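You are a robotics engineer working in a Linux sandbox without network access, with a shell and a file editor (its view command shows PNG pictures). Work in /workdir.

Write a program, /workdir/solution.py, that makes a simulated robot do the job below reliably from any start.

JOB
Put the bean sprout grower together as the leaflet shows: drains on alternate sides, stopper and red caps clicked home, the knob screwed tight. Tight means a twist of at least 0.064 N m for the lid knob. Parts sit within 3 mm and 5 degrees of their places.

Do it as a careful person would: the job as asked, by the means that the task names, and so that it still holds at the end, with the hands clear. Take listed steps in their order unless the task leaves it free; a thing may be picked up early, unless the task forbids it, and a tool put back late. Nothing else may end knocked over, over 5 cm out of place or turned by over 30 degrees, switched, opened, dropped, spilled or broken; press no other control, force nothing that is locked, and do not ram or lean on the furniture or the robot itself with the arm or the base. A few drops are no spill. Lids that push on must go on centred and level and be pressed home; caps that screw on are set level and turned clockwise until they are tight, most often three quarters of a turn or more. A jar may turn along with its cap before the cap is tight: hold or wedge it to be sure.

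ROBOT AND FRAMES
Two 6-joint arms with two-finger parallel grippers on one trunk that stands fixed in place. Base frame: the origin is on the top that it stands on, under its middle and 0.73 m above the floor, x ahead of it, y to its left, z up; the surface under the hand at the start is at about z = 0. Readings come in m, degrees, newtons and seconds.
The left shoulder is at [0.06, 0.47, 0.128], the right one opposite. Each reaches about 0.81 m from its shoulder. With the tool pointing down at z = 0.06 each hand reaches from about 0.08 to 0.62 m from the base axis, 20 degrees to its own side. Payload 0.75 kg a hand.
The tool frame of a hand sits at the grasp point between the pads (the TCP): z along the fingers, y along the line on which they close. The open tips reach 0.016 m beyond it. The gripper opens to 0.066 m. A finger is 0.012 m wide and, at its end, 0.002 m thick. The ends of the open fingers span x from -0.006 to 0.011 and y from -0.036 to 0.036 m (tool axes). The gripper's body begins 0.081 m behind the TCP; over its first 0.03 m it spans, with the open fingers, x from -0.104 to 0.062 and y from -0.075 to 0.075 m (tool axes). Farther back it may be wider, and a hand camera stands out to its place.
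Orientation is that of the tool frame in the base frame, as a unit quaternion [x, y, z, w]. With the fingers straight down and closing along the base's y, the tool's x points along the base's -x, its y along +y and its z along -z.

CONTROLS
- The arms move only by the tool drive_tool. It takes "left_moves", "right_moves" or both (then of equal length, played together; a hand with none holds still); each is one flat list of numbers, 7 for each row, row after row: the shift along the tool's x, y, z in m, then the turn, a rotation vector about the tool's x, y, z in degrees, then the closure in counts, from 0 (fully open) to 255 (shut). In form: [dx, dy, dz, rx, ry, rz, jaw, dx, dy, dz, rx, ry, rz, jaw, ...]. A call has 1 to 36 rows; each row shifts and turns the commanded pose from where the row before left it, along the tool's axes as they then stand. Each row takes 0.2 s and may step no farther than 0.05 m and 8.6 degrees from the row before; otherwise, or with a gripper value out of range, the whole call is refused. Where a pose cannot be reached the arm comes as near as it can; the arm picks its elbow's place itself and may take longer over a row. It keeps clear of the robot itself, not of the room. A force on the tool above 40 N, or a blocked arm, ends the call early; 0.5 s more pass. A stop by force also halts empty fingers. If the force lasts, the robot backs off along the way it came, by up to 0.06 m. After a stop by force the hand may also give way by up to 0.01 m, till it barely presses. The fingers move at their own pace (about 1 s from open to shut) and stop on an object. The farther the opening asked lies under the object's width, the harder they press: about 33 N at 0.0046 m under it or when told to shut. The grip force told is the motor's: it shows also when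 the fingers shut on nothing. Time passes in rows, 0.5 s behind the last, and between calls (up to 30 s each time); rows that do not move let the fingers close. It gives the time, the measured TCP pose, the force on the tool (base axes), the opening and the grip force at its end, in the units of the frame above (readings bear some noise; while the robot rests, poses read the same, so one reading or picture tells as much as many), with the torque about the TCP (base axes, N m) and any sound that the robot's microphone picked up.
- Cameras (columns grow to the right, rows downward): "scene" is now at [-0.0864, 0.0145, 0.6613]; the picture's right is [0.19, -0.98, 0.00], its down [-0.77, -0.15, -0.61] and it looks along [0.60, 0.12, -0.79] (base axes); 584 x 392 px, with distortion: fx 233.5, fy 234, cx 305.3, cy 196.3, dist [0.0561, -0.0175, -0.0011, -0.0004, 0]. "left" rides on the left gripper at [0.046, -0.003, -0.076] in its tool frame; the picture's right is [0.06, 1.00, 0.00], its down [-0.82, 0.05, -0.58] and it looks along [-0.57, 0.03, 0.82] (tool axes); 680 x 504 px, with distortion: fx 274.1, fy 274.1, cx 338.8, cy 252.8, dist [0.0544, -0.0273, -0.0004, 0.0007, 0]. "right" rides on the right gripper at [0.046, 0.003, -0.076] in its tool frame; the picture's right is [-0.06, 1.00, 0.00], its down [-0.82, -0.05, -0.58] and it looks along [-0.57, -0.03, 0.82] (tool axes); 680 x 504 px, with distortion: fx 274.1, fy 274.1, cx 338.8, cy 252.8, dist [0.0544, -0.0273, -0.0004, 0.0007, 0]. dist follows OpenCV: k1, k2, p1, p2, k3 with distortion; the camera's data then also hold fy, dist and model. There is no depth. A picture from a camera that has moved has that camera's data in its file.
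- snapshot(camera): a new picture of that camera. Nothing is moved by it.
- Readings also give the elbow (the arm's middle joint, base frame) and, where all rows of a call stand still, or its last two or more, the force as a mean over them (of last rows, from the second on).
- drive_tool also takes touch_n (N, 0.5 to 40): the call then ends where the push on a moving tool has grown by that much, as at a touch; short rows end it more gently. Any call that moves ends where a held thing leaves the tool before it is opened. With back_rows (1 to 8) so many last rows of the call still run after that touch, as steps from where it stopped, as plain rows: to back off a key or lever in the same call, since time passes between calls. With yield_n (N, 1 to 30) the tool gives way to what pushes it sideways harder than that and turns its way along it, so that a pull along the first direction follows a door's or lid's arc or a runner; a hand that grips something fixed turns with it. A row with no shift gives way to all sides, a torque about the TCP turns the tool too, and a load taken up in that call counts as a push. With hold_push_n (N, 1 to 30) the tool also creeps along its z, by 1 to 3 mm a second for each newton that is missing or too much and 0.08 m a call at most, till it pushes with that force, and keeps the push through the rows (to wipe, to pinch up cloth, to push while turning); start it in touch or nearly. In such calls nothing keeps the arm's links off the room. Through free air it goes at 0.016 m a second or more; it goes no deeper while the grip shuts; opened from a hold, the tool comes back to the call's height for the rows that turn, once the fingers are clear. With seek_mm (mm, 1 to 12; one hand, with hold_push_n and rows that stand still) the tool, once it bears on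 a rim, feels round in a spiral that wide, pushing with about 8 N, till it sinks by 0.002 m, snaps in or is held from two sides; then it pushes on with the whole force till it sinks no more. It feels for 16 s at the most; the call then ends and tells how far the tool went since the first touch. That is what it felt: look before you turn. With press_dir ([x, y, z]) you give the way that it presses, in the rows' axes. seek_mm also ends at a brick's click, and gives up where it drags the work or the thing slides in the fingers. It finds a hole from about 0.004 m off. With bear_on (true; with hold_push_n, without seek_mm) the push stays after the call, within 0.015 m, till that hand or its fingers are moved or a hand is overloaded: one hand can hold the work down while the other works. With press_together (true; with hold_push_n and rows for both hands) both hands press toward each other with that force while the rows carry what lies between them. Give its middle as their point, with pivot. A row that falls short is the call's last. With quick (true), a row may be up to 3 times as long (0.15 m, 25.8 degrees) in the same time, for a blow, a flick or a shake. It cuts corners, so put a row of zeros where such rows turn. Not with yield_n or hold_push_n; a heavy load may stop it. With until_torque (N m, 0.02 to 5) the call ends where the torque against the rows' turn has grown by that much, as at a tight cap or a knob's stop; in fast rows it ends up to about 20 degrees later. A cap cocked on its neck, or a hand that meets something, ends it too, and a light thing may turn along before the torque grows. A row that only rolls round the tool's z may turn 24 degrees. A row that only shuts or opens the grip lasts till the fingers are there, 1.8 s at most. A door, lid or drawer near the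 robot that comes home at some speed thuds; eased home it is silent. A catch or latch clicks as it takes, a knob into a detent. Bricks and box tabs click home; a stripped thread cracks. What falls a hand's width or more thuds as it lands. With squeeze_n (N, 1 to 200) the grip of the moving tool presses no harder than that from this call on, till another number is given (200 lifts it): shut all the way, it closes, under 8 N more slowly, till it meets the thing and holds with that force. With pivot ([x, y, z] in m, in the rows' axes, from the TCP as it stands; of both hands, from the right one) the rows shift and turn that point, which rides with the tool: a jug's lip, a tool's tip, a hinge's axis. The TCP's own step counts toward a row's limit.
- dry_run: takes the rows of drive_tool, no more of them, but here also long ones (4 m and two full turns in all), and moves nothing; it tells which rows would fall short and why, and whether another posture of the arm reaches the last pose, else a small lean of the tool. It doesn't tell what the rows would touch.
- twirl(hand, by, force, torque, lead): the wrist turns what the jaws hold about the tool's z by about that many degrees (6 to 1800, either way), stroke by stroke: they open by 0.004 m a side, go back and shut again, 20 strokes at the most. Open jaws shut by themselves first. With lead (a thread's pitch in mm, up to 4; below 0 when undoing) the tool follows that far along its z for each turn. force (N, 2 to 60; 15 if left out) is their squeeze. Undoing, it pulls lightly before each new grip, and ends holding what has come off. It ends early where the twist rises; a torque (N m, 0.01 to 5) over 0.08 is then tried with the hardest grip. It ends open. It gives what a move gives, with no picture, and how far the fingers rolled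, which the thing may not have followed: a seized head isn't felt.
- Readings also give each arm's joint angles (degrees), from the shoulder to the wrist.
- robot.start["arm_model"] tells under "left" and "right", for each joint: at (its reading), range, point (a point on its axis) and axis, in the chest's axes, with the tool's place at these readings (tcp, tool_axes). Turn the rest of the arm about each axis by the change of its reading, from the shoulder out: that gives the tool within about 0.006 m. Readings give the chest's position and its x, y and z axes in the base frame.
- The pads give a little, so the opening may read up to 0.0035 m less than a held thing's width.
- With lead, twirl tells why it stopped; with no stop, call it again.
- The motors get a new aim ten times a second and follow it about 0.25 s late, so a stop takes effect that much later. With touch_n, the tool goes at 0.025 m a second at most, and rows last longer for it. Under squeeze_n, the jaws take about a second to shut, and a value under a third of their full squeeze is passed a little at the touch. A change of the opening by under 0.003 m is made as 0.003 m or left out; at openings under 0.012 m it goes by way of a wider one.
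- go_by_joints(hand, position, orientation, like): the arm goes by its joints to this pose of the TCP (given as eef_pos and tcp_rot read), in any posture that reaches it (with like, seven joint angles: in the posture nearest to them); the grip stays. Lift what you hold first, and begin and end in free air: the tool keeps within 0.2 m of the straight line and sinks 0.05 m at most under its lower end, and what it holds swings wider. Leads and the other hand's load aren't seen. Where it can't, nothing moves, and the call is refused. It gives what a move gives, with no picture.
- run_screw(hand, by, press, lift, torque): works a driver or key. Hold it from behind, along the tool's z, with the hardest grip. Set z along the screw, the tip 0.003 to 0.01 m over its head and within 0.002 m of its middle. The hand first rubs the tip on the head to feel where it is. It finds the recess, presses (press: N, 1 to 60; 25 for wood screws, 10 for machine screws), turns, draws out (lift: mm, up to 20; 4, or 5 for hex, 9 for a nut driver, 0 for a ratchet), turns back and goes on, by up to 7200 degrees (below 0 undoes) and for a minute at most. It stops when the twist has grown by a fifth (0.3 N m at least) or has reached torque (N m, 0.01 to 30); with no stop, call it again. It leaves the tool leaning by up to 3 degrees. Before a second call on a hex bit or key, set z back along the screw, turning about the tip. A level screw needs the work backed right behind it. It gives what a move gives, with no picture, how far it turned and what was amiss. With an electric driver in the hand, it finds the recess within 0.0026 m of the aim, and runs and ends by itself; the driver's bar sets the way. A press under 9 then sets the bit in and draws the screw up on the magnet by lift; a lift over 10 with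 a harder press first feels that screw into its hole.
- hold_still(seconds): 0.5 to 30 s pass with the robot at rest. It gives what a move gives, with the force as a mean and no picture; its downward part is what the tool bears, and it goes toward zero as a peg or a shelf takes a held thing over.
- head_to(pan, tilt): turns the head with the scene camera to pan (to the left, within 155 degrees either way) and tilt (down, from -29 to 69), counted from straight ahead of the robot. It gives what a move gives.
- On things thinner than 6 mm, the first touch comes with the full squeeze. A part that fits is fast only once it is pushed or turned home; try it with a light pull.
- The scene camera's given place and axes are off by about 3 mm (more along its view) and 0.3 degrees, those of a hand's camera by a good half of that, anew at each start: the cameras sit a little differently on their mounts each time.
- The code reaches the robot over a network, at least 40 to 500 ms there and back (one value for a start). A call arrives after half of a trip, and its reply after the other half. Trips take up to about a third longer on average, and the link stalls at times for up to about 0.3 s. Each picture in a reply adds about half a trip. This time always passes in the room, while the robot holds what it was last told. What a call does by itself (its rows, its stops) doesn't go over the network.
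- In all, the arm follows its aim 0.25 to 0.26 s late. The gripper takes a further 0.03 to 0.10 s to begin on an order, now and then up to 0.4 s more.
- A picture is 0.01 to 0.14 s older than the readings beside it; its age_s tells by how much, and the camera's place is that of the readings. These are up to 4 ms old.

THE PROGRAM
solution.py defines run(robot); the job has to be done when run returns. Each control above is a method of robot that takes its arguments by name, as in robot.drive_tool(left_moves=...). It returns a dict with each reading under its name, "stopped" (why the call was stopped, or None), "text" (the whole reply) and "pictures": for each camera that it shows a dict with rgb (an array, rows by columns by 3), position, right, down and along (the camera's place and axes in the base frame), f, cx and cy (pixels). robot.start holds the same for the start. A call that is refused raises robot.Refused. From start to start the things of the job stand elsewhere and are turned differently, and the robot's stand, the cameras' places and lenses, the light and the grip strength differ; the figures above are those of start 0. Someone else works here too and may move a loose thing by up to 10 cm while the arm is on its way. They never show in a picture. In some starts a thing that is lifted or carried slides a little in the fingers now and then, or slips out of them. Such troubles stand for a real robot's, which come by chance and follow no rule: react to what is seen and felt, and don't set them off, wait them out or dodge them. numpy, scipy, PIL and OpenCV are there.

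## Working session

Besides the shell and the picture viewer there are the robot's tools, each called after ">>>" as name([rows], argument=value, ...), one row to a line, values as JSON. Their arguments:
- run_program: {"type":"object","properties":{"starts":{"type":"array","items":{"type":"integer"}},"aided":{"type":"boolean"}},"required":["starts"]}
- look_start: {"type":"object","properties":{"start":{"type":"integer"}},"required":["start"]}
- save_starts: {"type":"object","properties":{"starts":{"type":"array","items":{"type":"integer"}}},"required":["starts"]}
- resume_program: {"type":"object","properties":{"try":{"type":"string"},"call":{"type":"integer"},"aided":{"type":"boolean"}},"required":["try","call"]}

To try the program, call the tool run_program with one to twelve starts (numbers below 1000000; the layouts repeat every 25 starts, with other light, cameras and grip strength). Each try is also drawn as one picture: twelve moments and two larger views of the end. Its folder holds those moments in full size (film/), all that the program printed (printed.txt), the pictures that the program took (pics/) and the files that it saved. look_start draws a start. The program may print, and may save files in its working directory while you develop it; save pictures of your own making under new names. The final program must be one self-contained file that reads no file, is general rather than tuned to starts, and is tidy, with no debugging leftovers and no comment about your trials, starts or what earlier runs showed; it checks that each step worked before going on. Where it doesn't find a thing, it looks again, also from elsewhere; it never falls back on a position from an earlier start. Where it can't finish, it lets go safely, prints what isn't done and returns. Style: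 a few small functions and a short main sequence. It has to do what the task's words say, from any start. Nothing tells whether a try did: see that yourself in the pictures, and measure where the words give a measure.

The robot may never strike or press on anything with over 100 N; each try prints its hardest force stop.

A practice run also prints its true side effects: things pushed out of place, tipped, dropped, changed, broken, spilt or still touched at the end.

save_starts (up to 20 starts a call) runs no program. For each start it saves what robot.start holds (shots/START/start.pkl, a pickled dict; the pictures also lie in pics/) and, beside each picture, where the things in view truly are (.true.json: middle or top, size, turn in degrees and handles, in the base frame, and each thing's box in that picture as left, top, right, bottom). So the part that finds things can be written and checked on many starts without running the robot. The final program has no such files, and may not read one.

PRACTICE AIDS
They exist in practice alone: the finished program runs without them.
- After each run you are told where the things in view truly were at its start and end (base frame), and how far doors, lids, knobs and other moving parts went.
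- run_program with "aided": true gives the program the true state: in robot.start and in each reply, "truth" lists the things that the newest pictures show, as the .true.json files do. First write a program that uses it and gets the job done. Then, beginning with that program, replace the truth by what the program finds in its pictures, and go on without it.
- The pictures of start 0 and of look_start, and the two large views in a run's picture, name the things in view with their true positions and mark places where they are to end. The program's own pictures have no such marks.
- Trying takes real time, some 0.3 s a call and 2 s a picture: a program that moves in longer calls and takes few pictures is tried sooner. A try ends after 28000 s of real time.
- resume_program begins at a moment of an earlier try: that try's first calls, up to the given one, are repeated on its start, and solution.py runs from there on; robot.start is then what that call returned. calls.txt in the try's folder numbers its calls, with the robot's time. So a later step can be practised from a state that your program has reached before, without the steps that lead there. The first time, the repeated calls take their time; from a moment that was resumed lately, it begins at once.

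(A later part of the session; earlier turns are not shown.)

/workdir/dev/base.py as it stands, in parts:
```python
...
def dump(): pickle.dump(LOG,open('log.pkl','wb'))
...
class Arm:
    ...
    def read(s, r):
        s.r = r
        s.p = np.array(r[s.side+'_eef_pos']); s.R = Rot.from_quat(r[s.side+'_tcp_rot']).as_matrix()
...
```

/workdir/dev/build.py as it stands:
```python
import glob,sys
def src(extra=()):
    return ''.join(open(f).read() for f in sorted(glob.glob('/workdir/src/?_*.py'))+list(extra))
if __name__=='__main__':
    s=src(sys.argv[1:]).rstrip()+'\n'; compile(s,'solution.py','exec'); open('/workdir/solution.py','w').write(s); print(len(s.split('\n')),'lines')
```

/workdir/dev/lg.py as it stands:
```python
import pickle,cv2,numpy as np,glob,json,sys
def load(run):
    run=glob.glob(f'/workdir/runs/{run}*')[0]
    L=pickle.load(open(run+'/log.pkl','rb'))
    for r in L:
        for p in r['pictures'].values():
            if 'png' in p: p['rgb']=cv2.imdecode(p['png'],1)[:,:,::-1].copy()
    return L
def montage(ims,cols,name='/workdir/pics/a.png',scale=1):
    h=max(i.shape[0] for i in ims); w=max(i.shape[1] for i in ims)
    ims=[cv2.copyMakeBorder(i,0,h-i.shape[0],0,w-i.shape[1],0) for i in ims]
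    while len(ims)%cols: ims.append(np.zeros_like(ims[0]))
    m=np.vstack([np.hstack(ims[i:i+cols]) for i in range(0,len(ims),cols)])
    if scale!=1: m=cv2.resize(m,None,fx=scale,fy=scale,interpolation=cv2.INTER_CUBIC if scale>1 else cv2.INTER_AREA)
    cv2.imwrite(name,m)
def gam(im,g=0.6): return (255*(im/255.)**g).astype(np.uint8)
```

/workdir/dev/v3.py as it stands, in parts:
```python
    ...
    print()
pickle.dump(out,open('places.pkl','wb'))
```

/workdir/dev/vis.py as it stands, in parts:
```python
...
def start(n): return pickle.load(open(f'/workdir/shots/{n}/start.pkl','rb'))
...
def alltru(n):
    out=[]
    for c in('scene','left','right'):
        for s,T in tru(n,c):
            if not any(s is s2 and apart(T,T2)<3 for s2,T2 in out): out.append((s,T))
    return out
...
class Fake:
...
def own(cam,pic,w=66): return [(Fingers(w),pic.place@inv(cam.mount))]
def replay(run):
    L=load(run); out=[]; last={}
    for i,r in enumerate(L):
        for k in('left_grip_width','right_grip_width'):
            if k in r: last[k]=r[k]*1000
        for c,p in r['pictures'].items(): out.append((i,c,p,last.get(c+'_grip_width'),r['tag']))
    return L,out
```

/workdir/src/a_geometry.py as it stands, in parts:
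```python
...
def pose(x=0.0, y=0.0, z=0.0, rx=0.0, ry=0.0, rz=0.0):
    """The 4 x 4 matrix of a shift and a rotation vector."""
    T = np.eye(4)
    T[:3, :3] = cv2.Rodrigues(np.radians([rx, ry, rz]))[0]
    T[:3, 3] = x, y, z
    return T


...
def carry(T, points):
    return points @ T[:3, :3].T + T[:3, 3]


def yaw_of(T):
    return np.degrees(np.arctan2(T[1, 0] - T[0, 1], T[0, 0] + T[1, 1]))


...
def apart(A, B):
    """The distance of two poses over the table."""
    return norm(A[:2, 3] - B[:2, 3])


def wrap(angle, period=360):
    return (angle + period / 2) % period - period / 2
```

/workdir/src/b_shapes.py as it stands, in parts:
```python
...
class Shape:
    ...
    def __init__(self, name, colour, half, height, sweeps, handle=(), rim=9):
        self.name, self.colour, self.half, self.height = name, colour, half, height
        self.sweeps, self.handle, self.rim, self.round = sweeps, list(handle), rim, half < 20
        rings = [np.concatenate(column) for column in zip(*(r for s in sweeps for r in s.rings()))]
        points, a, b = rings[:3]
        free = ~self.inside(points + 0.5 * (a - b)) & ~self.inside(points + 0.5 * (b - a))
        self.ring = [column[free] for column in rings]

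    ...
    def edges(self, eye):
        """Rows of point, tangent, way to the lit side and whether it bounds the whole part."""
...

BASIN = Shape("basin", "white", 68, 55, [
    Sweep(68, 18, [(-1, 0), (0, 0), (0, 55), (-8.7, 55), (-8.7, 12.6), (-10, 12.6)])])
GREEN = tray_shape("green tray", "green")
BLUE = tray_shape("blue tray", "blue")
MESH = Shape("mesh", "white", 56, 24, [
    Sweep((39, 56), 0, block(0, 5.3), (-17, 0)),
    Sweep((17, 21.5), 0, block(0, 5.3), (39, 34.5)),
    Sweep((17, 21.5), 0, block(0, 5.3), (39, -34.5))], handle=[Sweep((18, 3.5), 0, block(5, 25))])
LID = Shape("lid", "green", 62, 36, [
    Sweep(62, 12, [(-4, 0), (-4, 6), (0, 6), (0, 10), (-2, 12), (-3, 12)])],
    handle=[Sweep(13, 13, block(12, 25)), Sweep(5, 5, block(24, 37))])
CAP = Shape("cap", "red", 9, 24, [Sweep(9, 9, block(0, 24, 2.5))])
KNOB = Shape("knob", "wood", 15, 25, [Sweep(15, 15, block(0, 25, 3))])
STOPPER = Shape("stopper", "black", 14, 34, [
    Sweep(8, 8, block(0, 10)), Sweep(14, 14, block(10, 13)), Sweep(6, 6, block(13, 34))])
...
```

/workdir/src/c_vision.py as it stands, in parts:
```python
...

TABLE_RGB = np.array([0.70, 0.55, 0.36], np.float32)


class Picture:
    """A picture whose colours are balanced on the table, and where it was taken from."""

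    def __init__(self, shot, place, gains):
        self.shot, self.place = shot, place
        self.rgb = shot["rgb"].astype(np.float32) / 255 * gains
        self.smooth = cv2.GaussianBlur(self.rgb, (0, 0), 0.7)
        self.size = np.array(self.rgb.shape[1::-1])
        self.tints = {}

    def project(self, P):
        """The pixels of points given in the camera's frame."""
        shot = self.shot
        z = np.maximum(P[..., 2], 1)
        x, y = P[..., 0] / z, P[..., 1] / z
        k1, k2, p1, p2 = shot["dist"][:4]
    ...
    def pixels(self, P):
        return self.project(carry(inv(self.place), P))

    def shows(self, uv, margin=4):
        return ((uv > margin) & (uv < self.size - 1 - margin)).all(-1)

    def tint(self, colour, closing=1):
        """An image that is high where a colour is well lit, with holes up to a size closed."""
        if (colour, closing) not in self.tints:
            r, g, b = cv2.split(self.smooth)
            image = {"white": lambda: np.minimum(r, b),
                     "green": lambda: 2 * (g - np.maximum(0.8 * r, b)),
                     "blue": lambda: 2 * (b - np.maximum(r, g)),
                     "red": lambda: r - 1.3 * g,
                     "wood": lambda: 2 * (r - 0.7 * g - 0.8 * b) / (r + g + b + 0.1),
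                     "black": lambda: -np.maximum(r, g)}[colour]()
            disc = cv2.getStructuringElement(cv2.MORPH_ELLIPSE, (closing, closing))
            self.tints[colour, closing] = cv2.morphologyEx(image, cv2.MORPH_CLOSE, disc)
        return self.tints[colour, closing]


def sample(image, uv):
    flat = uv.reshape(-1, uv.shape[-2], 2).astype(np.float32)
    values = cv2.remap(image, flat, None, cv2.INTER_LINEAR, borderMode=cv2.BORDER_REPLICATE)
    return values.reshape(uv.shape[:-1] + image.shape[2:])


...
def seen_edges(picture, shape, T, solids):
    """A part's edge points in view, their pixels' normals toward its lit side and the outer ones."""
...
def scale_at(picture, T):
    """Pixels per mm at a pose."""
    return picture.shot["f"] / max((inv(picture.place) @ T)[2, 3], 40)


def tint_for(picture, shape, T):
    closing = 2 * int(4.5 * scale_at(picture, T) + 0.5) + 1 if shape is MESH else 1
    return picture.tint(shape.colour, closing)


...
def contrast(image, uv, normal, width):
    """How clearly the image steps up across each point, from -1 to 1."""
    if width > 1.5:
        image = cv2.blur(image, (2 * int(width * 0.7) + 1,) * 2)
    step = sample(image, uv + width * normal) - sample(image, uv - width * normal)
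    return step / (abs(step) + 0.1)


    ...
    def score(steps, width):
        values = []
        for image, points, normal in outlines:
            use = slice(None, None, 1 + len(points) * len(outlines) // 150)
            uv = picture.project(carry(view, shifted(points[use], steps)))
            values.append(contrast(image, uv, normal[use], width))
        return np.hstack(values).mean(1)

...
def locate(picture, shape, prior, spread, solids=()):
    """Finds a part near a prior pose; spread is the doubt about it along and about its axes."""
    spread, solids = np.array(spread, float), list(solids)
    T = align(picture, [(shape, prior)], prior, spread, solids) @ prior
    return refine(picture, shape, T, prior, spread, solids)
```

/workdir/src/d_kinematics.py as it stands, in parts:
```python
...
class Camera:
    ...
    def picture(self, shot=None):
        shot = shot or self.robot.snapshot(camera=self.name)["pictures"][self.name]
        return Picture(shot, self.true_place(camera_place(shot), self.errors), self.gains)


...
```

View /workdir/pics/a.png

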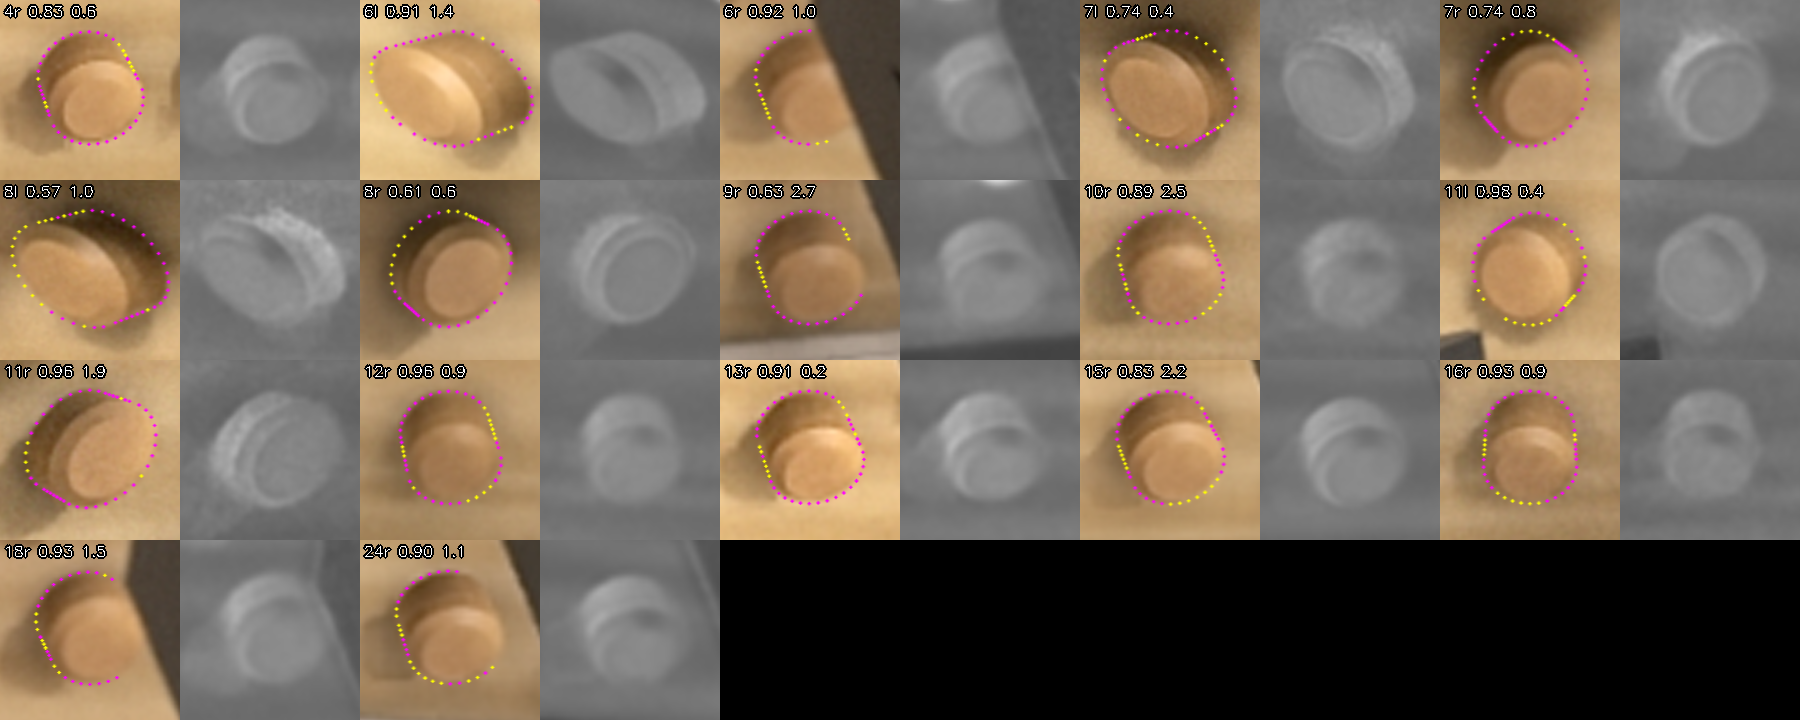

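```bash
cd /workdir/src
python3 - <<'EOF'
s=open('c_vision.py').read()
s=s.replace('"wood": lambda: 2 * (r - 0.7 * g - 0.8 * b) / (r + g + b + 0.1),','"wood": lambda: 6 * (r - 1.1 * g - 0.26 * b) / (r + g + b + 0.2),')
s+='''def blobs(picture, shape, count):
    """The likeliest places on the table for a part of this size and colour."""
    step, half = (2 if shape.round else 4), shape.half
    grid = np.moveaxis(np.mgrid[-20:600:step, -600:600:step, 0:1][..., 0], 0, -1) + [0, 0, shape.waist]
    uv = picture.pixels(grid)
    top_view = sample(tint_for(picture, shape, pose(*picture.place[:2, 3] * 0.5 + (150, 0))), uv)
    kx, ky = (np.mgrid[-24:25, -24:25] * step)
    yaws, scores = np.arange(0, 90, 45 if shape.round else 10), []
    for yaw in yaws:
        scores.append(0)
        for angle in np.radians(yaw + np.arange(4) * 90):
            out = kx * np.cos(angle) + ky * np.sin(angle) - half
            band = abs(ky * np.cos(angle) - kx * np.sin(angle)) < 0.7 * half
            inner, outer = band & (out > -12) & (out < -2), band & (out > 7) & (out < 16)
            rise = cv2.filter2D(top_view, -1, inner / inner.sum() - outer / outer.sum())
            scores[-1] += rise / (abs(rise) + 0.05) / 4
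    best = np.max(scores, axis=0) * picture.shows(uv)
    for _ in range(count):
        i, j = np.unravel_index(best.argmax(), best.shape)
        if best[i, j] > 0.2:
            yield pose(*grid[i, j, :2], rz=yaws[np.argmax([score[i, j] for score in scores])])
        best[norm(grid - grid[i, j], axis=2) < half + 8] = 0


def likeness(picture, shape, T, solids):
    """How well a part at this pose explains the picture, from 0 to 1."""
    points, normal, outer = seen_edges(picture, shape, T, solids)
    if outer.sum() < 0.5 * len(shape.edges(carry(inv(T), picture.place[:3, 3]))) * outer.mean():
        return 0.0
    uv = picture.pixels(carry(T, points[outer]))
    low, high = TINT_RANGE[shape.name]
    image = tint_for(picture, shape, T)
    inner = np.median(sample(image, uv + normal[outer] * max(2, 3 * scale_at(picture, T))))
    return contrast(image, uv, normal[outer], 1.5).mean(), inner


'''
open('c_vision.py','w').write(s)
s=open('b_shapes.py').read()
s=s.replace("""        rings = [np""","""        self.waist = np.mean([sweep.profile[:, 1].max() for sweep in sweeps]) * 0.6
        rings = [np""")
open('b_shapes.py','w').write(s)
EOF
cd ../dev; cat > v5.py <<'EOF'
from vis import *
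from collections import defaultdict
pl=pickle.load(open('places.pkl','rb')); R=[]
def feats(pic,shape,T,solids):
    points, normal, outer = seen_edges(pic, shape, T, solids)
    full=(shape.edges(carry(inv(T), pic.place[:3, 3]))[:,9]>0).sum()
    if outer.sum()<8: return 0,0,0,0,0,0
    uv = pic.pixels(carry(T, points[outer])); image = tint_for(pic, shape, T); q=uv + normal[outer] * max(2, 3 * scale_at(pic, T))
    rgb=np.median(sample(pic.smooth,q),axis=0)
    return outer.sum()/full,contrast(image, uv, normal[outer], 1.5).mean(),np.median(sample(image,q)),*rgb
for n in range(25):
    rb=Fake(start(n)); tr=alltru(n)
    for c in('scene','left','right'):
        cam=(Camera if c=='scene' else HandCamera)(rb,c); pic=cam.picture(rb.start['pictures'][c]); sol=[]
        if c!='scene':
            if pl[n,c] is None: continue
            pic.place=pl[n,c]; sol=own(cam,pic)
        for s,k in ((BASIN,2),(GREEN,5),(BLUE,2),(MESH,5),(LID,5)) if c=='scene' else ((CAP,6),(KNOB,8),(STOPPER,6)):
            found=[]
            for rank,T in enumerate(blobs(pic,s,k)):
                fs=[locate(pic,s,T@pose(rz=a),(4,4,.7,.3,.3,.1) if s.round else (8,8,2,.3,.3,6),sol) for a in((0,90,180,270) if s is MESH else (0,))]
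                f=max(fs,key=lambda f:f.share)
                m=[(s2,U) for s2,U in tr if apart(U,f.T)<(6 if s.round else 20)]
                lab=m[0][0].name if m else 'none'
                if lab==s.name and not s.round and abs(wrap(yaw_of(f.T)-yaw_of(m[0][1]),360 if s is MESH else 90))>5: lab='badyaw'
                R.append((n,c,s.name,lab,rank,f.share,*feats(pic,s,f.T,sol),*f.T[:2,3])); found.append(f.T)
            for s2,U in tr:
                if s2 is s and not any(apart(U,T)<(6 if s.round else 20) for T in found):
                    ft=feats(pic,s,U,sol+[x for x in tr if x[1] is not U])
                    if ft[0]>0.7: print('missed',n,c,s.name,np.round(ft,2),U[:2,3])
pickle.dump(R,open('v5.pkl','wb'))
G=defaultdict(list)
for r in R:
    if r[6]>0.6: G[r[2],r[3]].append(r[4:12])
for k in sorted(G):
    v=np.array(G[k]); print(k,len(v),'rank share vis contrast tint r g b'); print('   min',v.min(0),'\n   max',v.max(0))
EOF
time python3 v5.py
```

```text
missed 0 scene green tray [0.95 0.54 0.18 0.16 0.24 0.12] [481. 169.]
missed 0 scene blue tray [0.95 0.72 0.18 0.18 0.22 0.28] [478. 350.]
missed 1 scene blue tray [0.95 0.62 0.05 0.24 0.34 0.39] [389. 296.]
missed 2 scene blue tray [0.95 0.82 0.18 0.19 0.27 0.36] [435. 349.]
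missed 3 scene green tray [0.95 0.47 0.16 0.18 0.27 0.15] [398. 135.]
missed 4 scene green tray [0.95 0.57 0.15 0.21 0.24 0.13] [428. 169.]
missed 5 scene green tray [0.95 0.58 0.16 0.17 0.23 0.13] [430. 186.]
missed 5 scene blue tray [0.95 0.76 0.21 0.2  0.27 0.32] [484. 344.]
missed 6 scene blue tray [0.95 0.8  0.14 0.21 0.29 0.38] [421. 326.]
missed 7 scene green tray [0.95 0.58 0.17 0.18 0.24 0.13] [446. 126.]
missed 7 scene blue tray [0.95 0.82 0.25 0.18 0.27 0.36] [458. 304.]
missed 7 right knob [1.   0.5  0.4  0.42 0.28 0.15] [352. -53.]
missed 8 scene green tray [0.95 0.27 0.13 0.16 0.22 0.11] [261. 354.]
missed 8 scene green tray [0.95 0.36 0.13 0.2  0.22 0.12] [437. 178.]
missed 8 left knob [1.   0.56 0.39 0.43 0.29 0.15] [359.  -5.]
missed 9 scene basin [1.   0.42 0.5  0.79 0.67 0.5 ] [268.   2.]
missed 9 scene green tray [0.95 0.47 0.15 0.18 0.23 0.13] [449. 154.]
missed 10 scene basin [1.   0.42 0.5  0.78 0.66 0.5 ] [279. -51.]
missed 10 scene green tray [0.95 0.42 0.17 0.15 0.25 0.14] [388. 120.]
missed 10 scene blue tray [0.95 0.74 0.11 0.17 0.28 0.31] [499. 290.]
missed 11 scene green tray [0.95 0.46 0.2  0.22 0.25 0.14] [239. 348.]
missed 11 scene green tray [0.95 0.53 0.16 0.19 0.24 0.13] [397. 181.]
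missed 11 scene blue tray [0.95 0.61 0.26 0.17 0.17 0.29] [509. 332.]
missed 12 scene basin [1.   0.32 0.43 0.69 0.58 0.43] [268.  -1.]
missed 12 scene green tray [0.95 0.27 0.14 0.18 0.23 0.13] [251. 353.]
missed 12 scene green tray [0.95 0.43 0.14 0.16 0.21 0.12] [430. 170.]
missed 12 scene blue tray [0.95 0.64 0.23 0.18 0.24 0.29] [425. 364.]
missed 13 scene green tray [0.95 0.56 0.19 0.16 0.24 0.13] [368. 177.]
missed 13 scene blue tray [0.95 0.77 0.16 0.21 0.27 0.31] [458. 359.]
missed 14 scene green tray [0.95 0.57 0.16 0.2  0.25 0.14] [378. 155.]
missed 14 scene blue tray [0.95 0.76 0.07 0.18 0.24 0.31] [460. 363.]
missed 15 right knob [1.   0.64 0.35 0.58 0.4  0.23] [474.   3.]
missed 16 scene basin [1.   0.68 0.55 0.83 0.72 0.55] [277.  12.]
missed 16 scene green tray [0.95 0.6  0.18 0.16 0.23 0.13] [405. 183.]
missed 16 scene blue tray [0.95 0.79 0.17 0.22 0.3  0.38] [427. 356.]
missed 17 scene basin [1.   0.62 0.52 0.82 0.69 0.52] [307. -64.]
missed 18 scene basin [1.   0.18 0.37 0.63 0.51 0.37] [306.  18.]
missed 18 scene green tray [0.95 0.28 0.13 0.2  0.23 0.13] [403. 181.]
missed 18 scene blue tray [0.95 0.53 0.16 0.19 0.25 0.28] [408. 363.]
missed 18 right cap [1.   0.21 0.12 0.46 0.23 0.16] [309. 158.]
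missed 19 scene green tray [0.95 0.48 0.17 0.24 0.26 0.15] [388. 106.]
missed 20 scene blue tray [0.95 0.82 0.18 0.18 0.25 0.3 ] [418. 286.]
missed 21 scene basin [1.   0.65 0.54 0.82 0.71 0.54] [291. -10.]
missed 21 scene green tray [0.95 0.59 0.17 0.17 0.21 0.11] [381. 180.]
missed 21 scene blue tray [0.92 0.8  0.17 0.17 0.23 0.33] [411. 352.]
missed 22 scene green tray [0.95 0.01 0.06 0.23 0.22 0.12] [228. 336.]
missed 22 scene green tray [0.95 0.18 0.11 0.21 0.24 0.13] [419. 156.]
missed 22 scene blue tray [0.95 0.36 0.05 0.17 0.24 0.24] [431. 313.]
missed 23 scene green tray [0.95 0.29 0.14 0.17 0.21 0.11] [427. 171.]
missed 23 scene blue tray [0.95 0.73 0.05 0.15 0.26 0.29] [435. 347.]
missed 24 scene basin [1.   0.59 0.51 0.78 0.66 0.51] [300.  -6.]
missed 24 scene green tray [0.95 0.4  0.14 0.17 0.21 0.12] [414. 188.]
missed 24 scene blue tray [0.95 0.71 0.14 0.17 0.23 0.3 ] [417. 370.]
('basin', 'basin') 17 rank share vis contrast tint r g b
   min [0.   0.89 1.   0.62 0.52 0.79 0.68 0.52] 
   max [1.   1.   1.   0.72 0.58 0.87 0.75 0.58]
('basin', 'none') 30 rank share vis contrast tint r g b
   min [0.   0.16 0.6  0.07 0.27 0.32 0.29 0.27] 
   max [1.   0.65 1.   0.43 0.61 0.82 0.69 0.61]
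('blue tray', 'blue tray') 7 rank share vis contrast tint r g b
   min [0.   0.79 0.95 0.65 0.18 0.14 0.21 0.3 ] 
   max [1.   1.   0.95 0.82 0.22 0.19 0.28 0.37]
('blue tray', 'none') 43 rank share vis contrast tint r g b
   min [ 0.    0.16  0.63  0.26 -0.69  0.34  0.37  0.23] 
   max [ 1.    0.69  1.    0.53 -0.31  0.75  0.59  0.41]
('cap', 'basin') 2 rank share vis contrast tint r g b
   min [ 5.    0.52  1.    0.27 -0.02  0.32  0.26  0.18] 
   max [ 5.    0.59  1.    0.31 -0.02  0.4   0.32  0.24]
('cap', 'cap') 112 rank share vis contrast tint r g b
   min [0.   0.63 0.61 0.49 0.16 0.34 0.11 0.05] 
   max [5.   1.   1.   0.76 0.51 0.88 0.28 0.2 ]
('cap', 'none') 71 rank share vis contrast tint r g b
   min [ 1.    0.13  0.65  0.12 -0.16  0.02  0.08  0.03] 
   max [5.   0.98 1.   0.65 0.3  0.81 0.68 0.49]
('green tray', 'green tray') 52 rank share vis contrast tint r g b
   min [1.   0.52 0.95 0.42 0.14 0.11 0.2  0.09] 
   max [4.   0.98 0.95 0.64 0.24 0.25 0.32 0.19]
('green tray', 'lid') 16 rank share vis contrast tint r g b
   min [ 0.    0.4   0.95  0.33 -0.02  0.39  0.39  0.24] 
   max [0.   0.54 0.95 0.41 0.12 0.63 0.48 0.31]
('green tray', 'mesh') 25 rank share vis contrast tint r g b
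   min [ 1.    0.24  0.95  0.15 -0.04  0.65  0.52  0.33] 
   max [4.   0.59 0.95 0.31 0.02 0.75 0.61 0.41]
('green tray', 'none') 32 rank share vis contrast tint r g b
   min [ 0.    0.26  0.95  0.14 -0.03  0.38  0.37  0.23] 
   max [4.   0.67 0.95 0.42 0.15 0.76 0.67 0.6 ]
('knob', 'cap') 2 rank share vis contrast tint r g b
   min [0.   0.39 0.76 0.41 0.15 0.58 0.34 0.25] 
   max [0.   0.4  1.   0.44 0.19 0.73 0.5  0.33]
('knob', 'knob') 12 rank share vis contrast tint r g b
   min [3.   0.67 0.65 0.57 0.3  0.4  0.27 0.15] 
   max [7.   1.   1.   0.71 0.48 0.65 0.46 0.26]
('knob', 'none') 241 rank share vis contrast tint r g b
   min [ 0.    0.13  0.61  0.02 -1.54  0.02  0.09  0.03] 
   max [7.   0.67 1.   0.74 1.2  0.87 0.64 0.44]
('lid', 'green tray') 13 rank share vis contrast tint r g b
   min [1.   0.11 0.95 0.07 0.17 0.09 0.18 0.09] 
   max [4.   0.51 0.95 0.4  0.23 0.18 0.3  0.18]
('lid', 'lid') 25 rank share vis contrast tint r g b
   min [0.   0.95 0.95 0.68 0.24 0.21 0.32 0.19] 
   max [0.   1.   0.95 0.72 0.27 0.25 0.35 0.22]
('lid', 'mesh') 72 rank share vis contrast tint r g b
   min [ 1.    0.25  0.95  0.23 -0.02  0.65  0.51  0.34] 
   max [4.   0.63 0.95 0.48 0.12 0.75 0.64 0.54]
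('lid', 'none') 15 rank share vis contrast tint r g b
   min [1.   0.07 0.95 0.04 0.14 0.1  0.19 0.11] 
   max [4.   0.76 0.95 0.46 0.23 0.79 0.71 0.64]
('mesh', 'basin') 2 rank share vis contrast tint r g b
   min [3.   0.5  0.95 0.31 0.44 0.7  0.59 0.44] 
   max [4.   0.54 0.95 0.31 0.45 0.7  0.59 0.44]
('mesh', 'mesh') 75 rank share vis contrast tint r g b
   min [0.   0.93 0.91 0.62 0.51 0.67 0.6  0.51] 
   max [3.   1.   0.97 0.74 0.66 0.8  0.72 0.65]
('mesh', 'none') 45 rank share vis contrast tint r g b
   min [1.   0.18 0.89 0.1  0.19 0.27 0.28 0.19] 
   max [4.   0.7  0.99 0.51 0.67 0.92 0.74 0.67]
('stopper', 'basin') 8 rank share vis contrast tint r g b
   min [ 0.    0.32  0.64  0.29 -0.4   0.3   0.22  0.12] 
   max [ 5.    0.37  0.73  0.37 -0.3   0.4   0.31  0.22]
('stopper', 'none') 224 rank share vis contrast tint r g b
   min [ 0.    0.11  0.6   0.11 -0.93  0.04  0.12  0.04] 
   max [ 5.    0.74  1.    0.49 -0.12  0.93  0.81  0.62]
('stopper', 'stopper') 15 rank share vis contrast tint r g b
   min [ 0.    0.71  0.61  0.51 -0.19  0.14  0.12  0.1 ] 
   max [ 0.    0.93  0.83  0.69 -0.14  0.19  0.18  0.17]
real	1m29.215s
user	1m28.103s
sys	0m1.325s
```

```bash
cd /workdir/src
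python3 - <<'EOF'
s=open('c_vision.py').read()
a=s.index('    def tint('); b=s.index('def sample')
s=s[:a]+'''    def tint(self, colour, closing=1):
        """An image that is high where a colour is well lit, with holes up to a size closed."""
        if (colour, closing) not in self.tints:
            image = TINTS[colour](*cv2.split(self.smooth))
            disc = cv2.getStructuringElement(cv2.MORPH_ELLIPSE, (closing, closing))
            self.tints[colour, closing] = cv2.morphologyEx(image, cv2.MORPH_CLOSE, disc)
        return self.tints[colour, closing]

    def has(self, colour, uv):
        """Whether the pixels are of a colour."""
        return HUES[colour](*np.moveaxis(sample(self.smooth, uv), -1, 0))


'''+s[b:]
s=s.replace('''np.float32)


class Picture''','''np.float32)
TINTS = {"white": lambda r, g, b: np.minimum(r, b),
         "cream": lambda r, g, b: np.minimum(r, b),
         "green": lambda r, g, b: 2.5 * np.maximum(g - np.maximum(0.9 * r, b), -0.03),
         "blue": lambda r, g, b: 2 * np.maximum(b - np.maximum(0.8 * r, 0.9 * g), -0.05),
         "red": lambda r, g, b: np.maximum(r - 1.3 * g, -0.03),
         "wood": lambda r, g, b: np.maximum(6 * (r - 1.1 * g - 0.26 * b) / (r + g + b + 0.2), -0.1),
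         "black": lambda r, g, b: -np.maximum(r, g)}
HUES = {"white": lambda r, g, b: (b > 0.62 * r) & (r > 0.95 * g) & (r > 0.33),
        "cream": lambda r, g, b: (b > 0.565 * r) & (b < 0.8 * r) & (r > g) & (r > 0.3),
        "green": lambda r, g, b: (g > 1.1 * r) & (g > 1.15 * b),
        "blue": lambda r, g, b: (b > 1.2 * r) & (b > 1.1 * g) & (b > 0.1),
        "red": lambda r, g, b: (r > 1.75 * g) & (r > 0.2),
        "wood": lambda r, g, b: (r > 1.36 * g) & (r < 1.7 * g) & (r > 0.25),
        "black": lambda r, g, b: (g < 0.27) & (b > 0.72 * r) & (b > 0.72 * g) & (b < 1.35 * r)}


class Picture''')
a=s.index('def blobs(')
s=s[:a]+'''def blobs(picture, shape, count):
    """The likeliest places on the table for a part of this size and colour."""
    step, half = (2 if shape.round else 4), shape.half
    grid = np.moveaxis(np.mgrid[-20:600:step, -600:600:step, 0:1][..., 0], 0, -1) + [0, 0, shape.waist]
    uv = picture.pixels(grid)
    top_view = (picture.has(shape.colour, uv) & picture.shows(uv)).astype(np.float32)
    x, y = np.mgrid[-28:29, -28:29] * step
    yaws, scores = np.radians(np.arange(0, 90, 90 if shape.round else 10)), []
    for c, s in zip(np.cos(yaws), np.sin(yaws)):
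        out = (np.hypot(x, y) if shape.round else np.maximum(abs(c * x + s * y), abs(c * y - s * x))) - half
        inner, outer = (out > -25) & (out < 0), (out > 6) & (out < 18)
        scores.append(cv2.filter2D(top_view, -1, inner / inner.sum() - outer / outer.sum()))
    best = np.max(scores, axis=0)
    for _ in range(count):
        i, j = np.unravel_index(best.argmax(), best.shape)
        if best[i, j] > 0.2:
            yield pose(*grid[i, j, :2], rz=np.degrees(yaws[np.argmax([score[i, j] for score in scores])]))
        best[norm(grid - grid[i, j], axis=2) < 1.3 * half + 4] = 0


'''
open('c_vision.py','w').write(s)
s=open('b_shapes.py').read()
s=s.replace('"basin", "white"','"basin", "cream"')
open('b_shapes.py','w').write(s)
s=open('../dev/v5.py').read()
s=s.replace("np.median(sample(image,q)),*rgb","pic.has(shape.colour,q).mean(),*rgb").replace("tint r g b","hue r g b").replace("print(k,len(v),'rank share vis contrast hue r g b'); print('   min',v.min(0),'\\n   max',v.max(0))","q=v[:,1]*v[:,3]*v[:,4]; print(k,len(v),v.min(0)[:5],v.max(0)[:5],np.sort(q)[:4] if k[0]==k[1] else np.sort(q)[-4:])")
open('../dev/v5.py','w').write(s)
EOF
cd ../dev; time python3 v5.py
```

```text
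missed 17 scene basin [1.   0.62 1.   0.82 0.69 0.52] [307. -64.]
missed 18 right cap [1.   0.21 0.5  0.46 0.23 0.16] [309. 158.]
missed 20 scene basin [1.   0.6  0.9  0.75 0.63 0.48] [292. -55.]
('basin', 'basin') 23 [0.   0.9  1.   0.62 0.83] [1.   1.   1.   0.72 1.  ] [0.51 0.57 0.6  0.6 ]
('basin', 'none') 21 [0.   0.15 0.6  0.05 0.2 ] [1.   0.66 1.   0.39 0.91] [0.07 0.07 0.07 0.11]
('blue tray', 'blue tray') 25 [0.   0.71 0.95 0.57 0.62] [0.   1.   0.95 0.75 0.98] [0.28 0.29 0.41 0.44]
('blue tray', 'none') 12 [ 1.    0.13  0.95 -0.    0.25] [1.   0.39 0.95 0.26 0.5 ] [0.03 0.03 0.04 0.04]
('cap', 'cap') 120 [0.   0.61 0.61 0.49 0.74] [5.   1.   1.   0.76 1.  ] [0.24 0.26 0.3  0.33]
('cap', 'none') 4 [3.   0.37 1.   0.28 0.5 ] [5.   0.98 1.   0.65 1.  ] [0.06 0.09 0.63 0.63]
('green tray', 'green tray') 75 [0.   0.63 0.95 0.48 0.53] [3.   1.   0.95 0.74 1.  ] [0.28 0.29 0.3  0.31]
('green tray', 'lid') 24 [0.   0.33 0.95 0.34 0.44] [3.   0.47 0.95 0.42 0.52] [0.08 0.08 0.08 0.1 ]
('green tray', 'none') 25 [2.   0.23 0.95 0.1  0.  ] [4.   0.56 0.95 0.32 0.81] [0.08 0.08 0.1  0.1 ]
('knob', 'cap') 1 [2.   0.46 1.   0.41 0.3 ] [2.   0.46 1.   0.41 0.3 ] [0.06]
('knob', 'knob') 18 [0.   0.7  0.65 0.53 0.78] [2.   1.   1.   0.71 1.  ] [0.31 0.31 0.32 0.38]
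('knob', 'none') 168 [ 0.    0.    0.61 -0.05  0.  ] [7.   0.67 1.   0.63 0.91] [0.12 0.12 0.14 0.15]
('lid', 'green tray') 16 [0.   0.33 0.95 0.26 0.88] [3.   0.67 0.95 0.55 1.  ] [0.19 0.26 0.27 0.37]
('lid', 'lid') 25 [0.   0.93 0.95 0.75 1.  ] [2.   1.   0.95 0.79 1.  ] [0.7  0.72 0.73 0.73]
('lid', 'none') 83 [0.   0.15 0.95 0.06 0.14] [4.   0.73 0.95 0.54 1.  ] [0.28 0.31 0.31 0.34]
('mesh', 'basin') 3 [3.   0.47 0.95 0.35 0.76] [3.   0.7  0.96 0.43 0.93] [0.13 0.19 0.23]
('mesh', 'mesh') 75 [0.   0.93 0.91 0.62 0.94] [2.   1.   0.97 0.74 1.  ] [0.55 0.6  0.61 0.61]
('mesh', 'none') 47 [3.   0.23 0.87 0.1  0.33] [4.   0.7  0.98 0.47 0.98] [0.26 0.29 0.31 0.32]
('stopper', 'none') 9 [0.   0.18 0.68 0.2  0.24] [5.   0.6  0.86 0.39 0.8 ] [0.04 0.06 0.06 0.11]
('stopper', 'stopper') 15 [0.   0.71 0.61 0.51 0.25] [2.   0.93 0.83 0.69 1.  ] [0.13 0.18 0.18 0.26]
real	1m3.524s
user	1m1.940s
sys	0m1.926s
```

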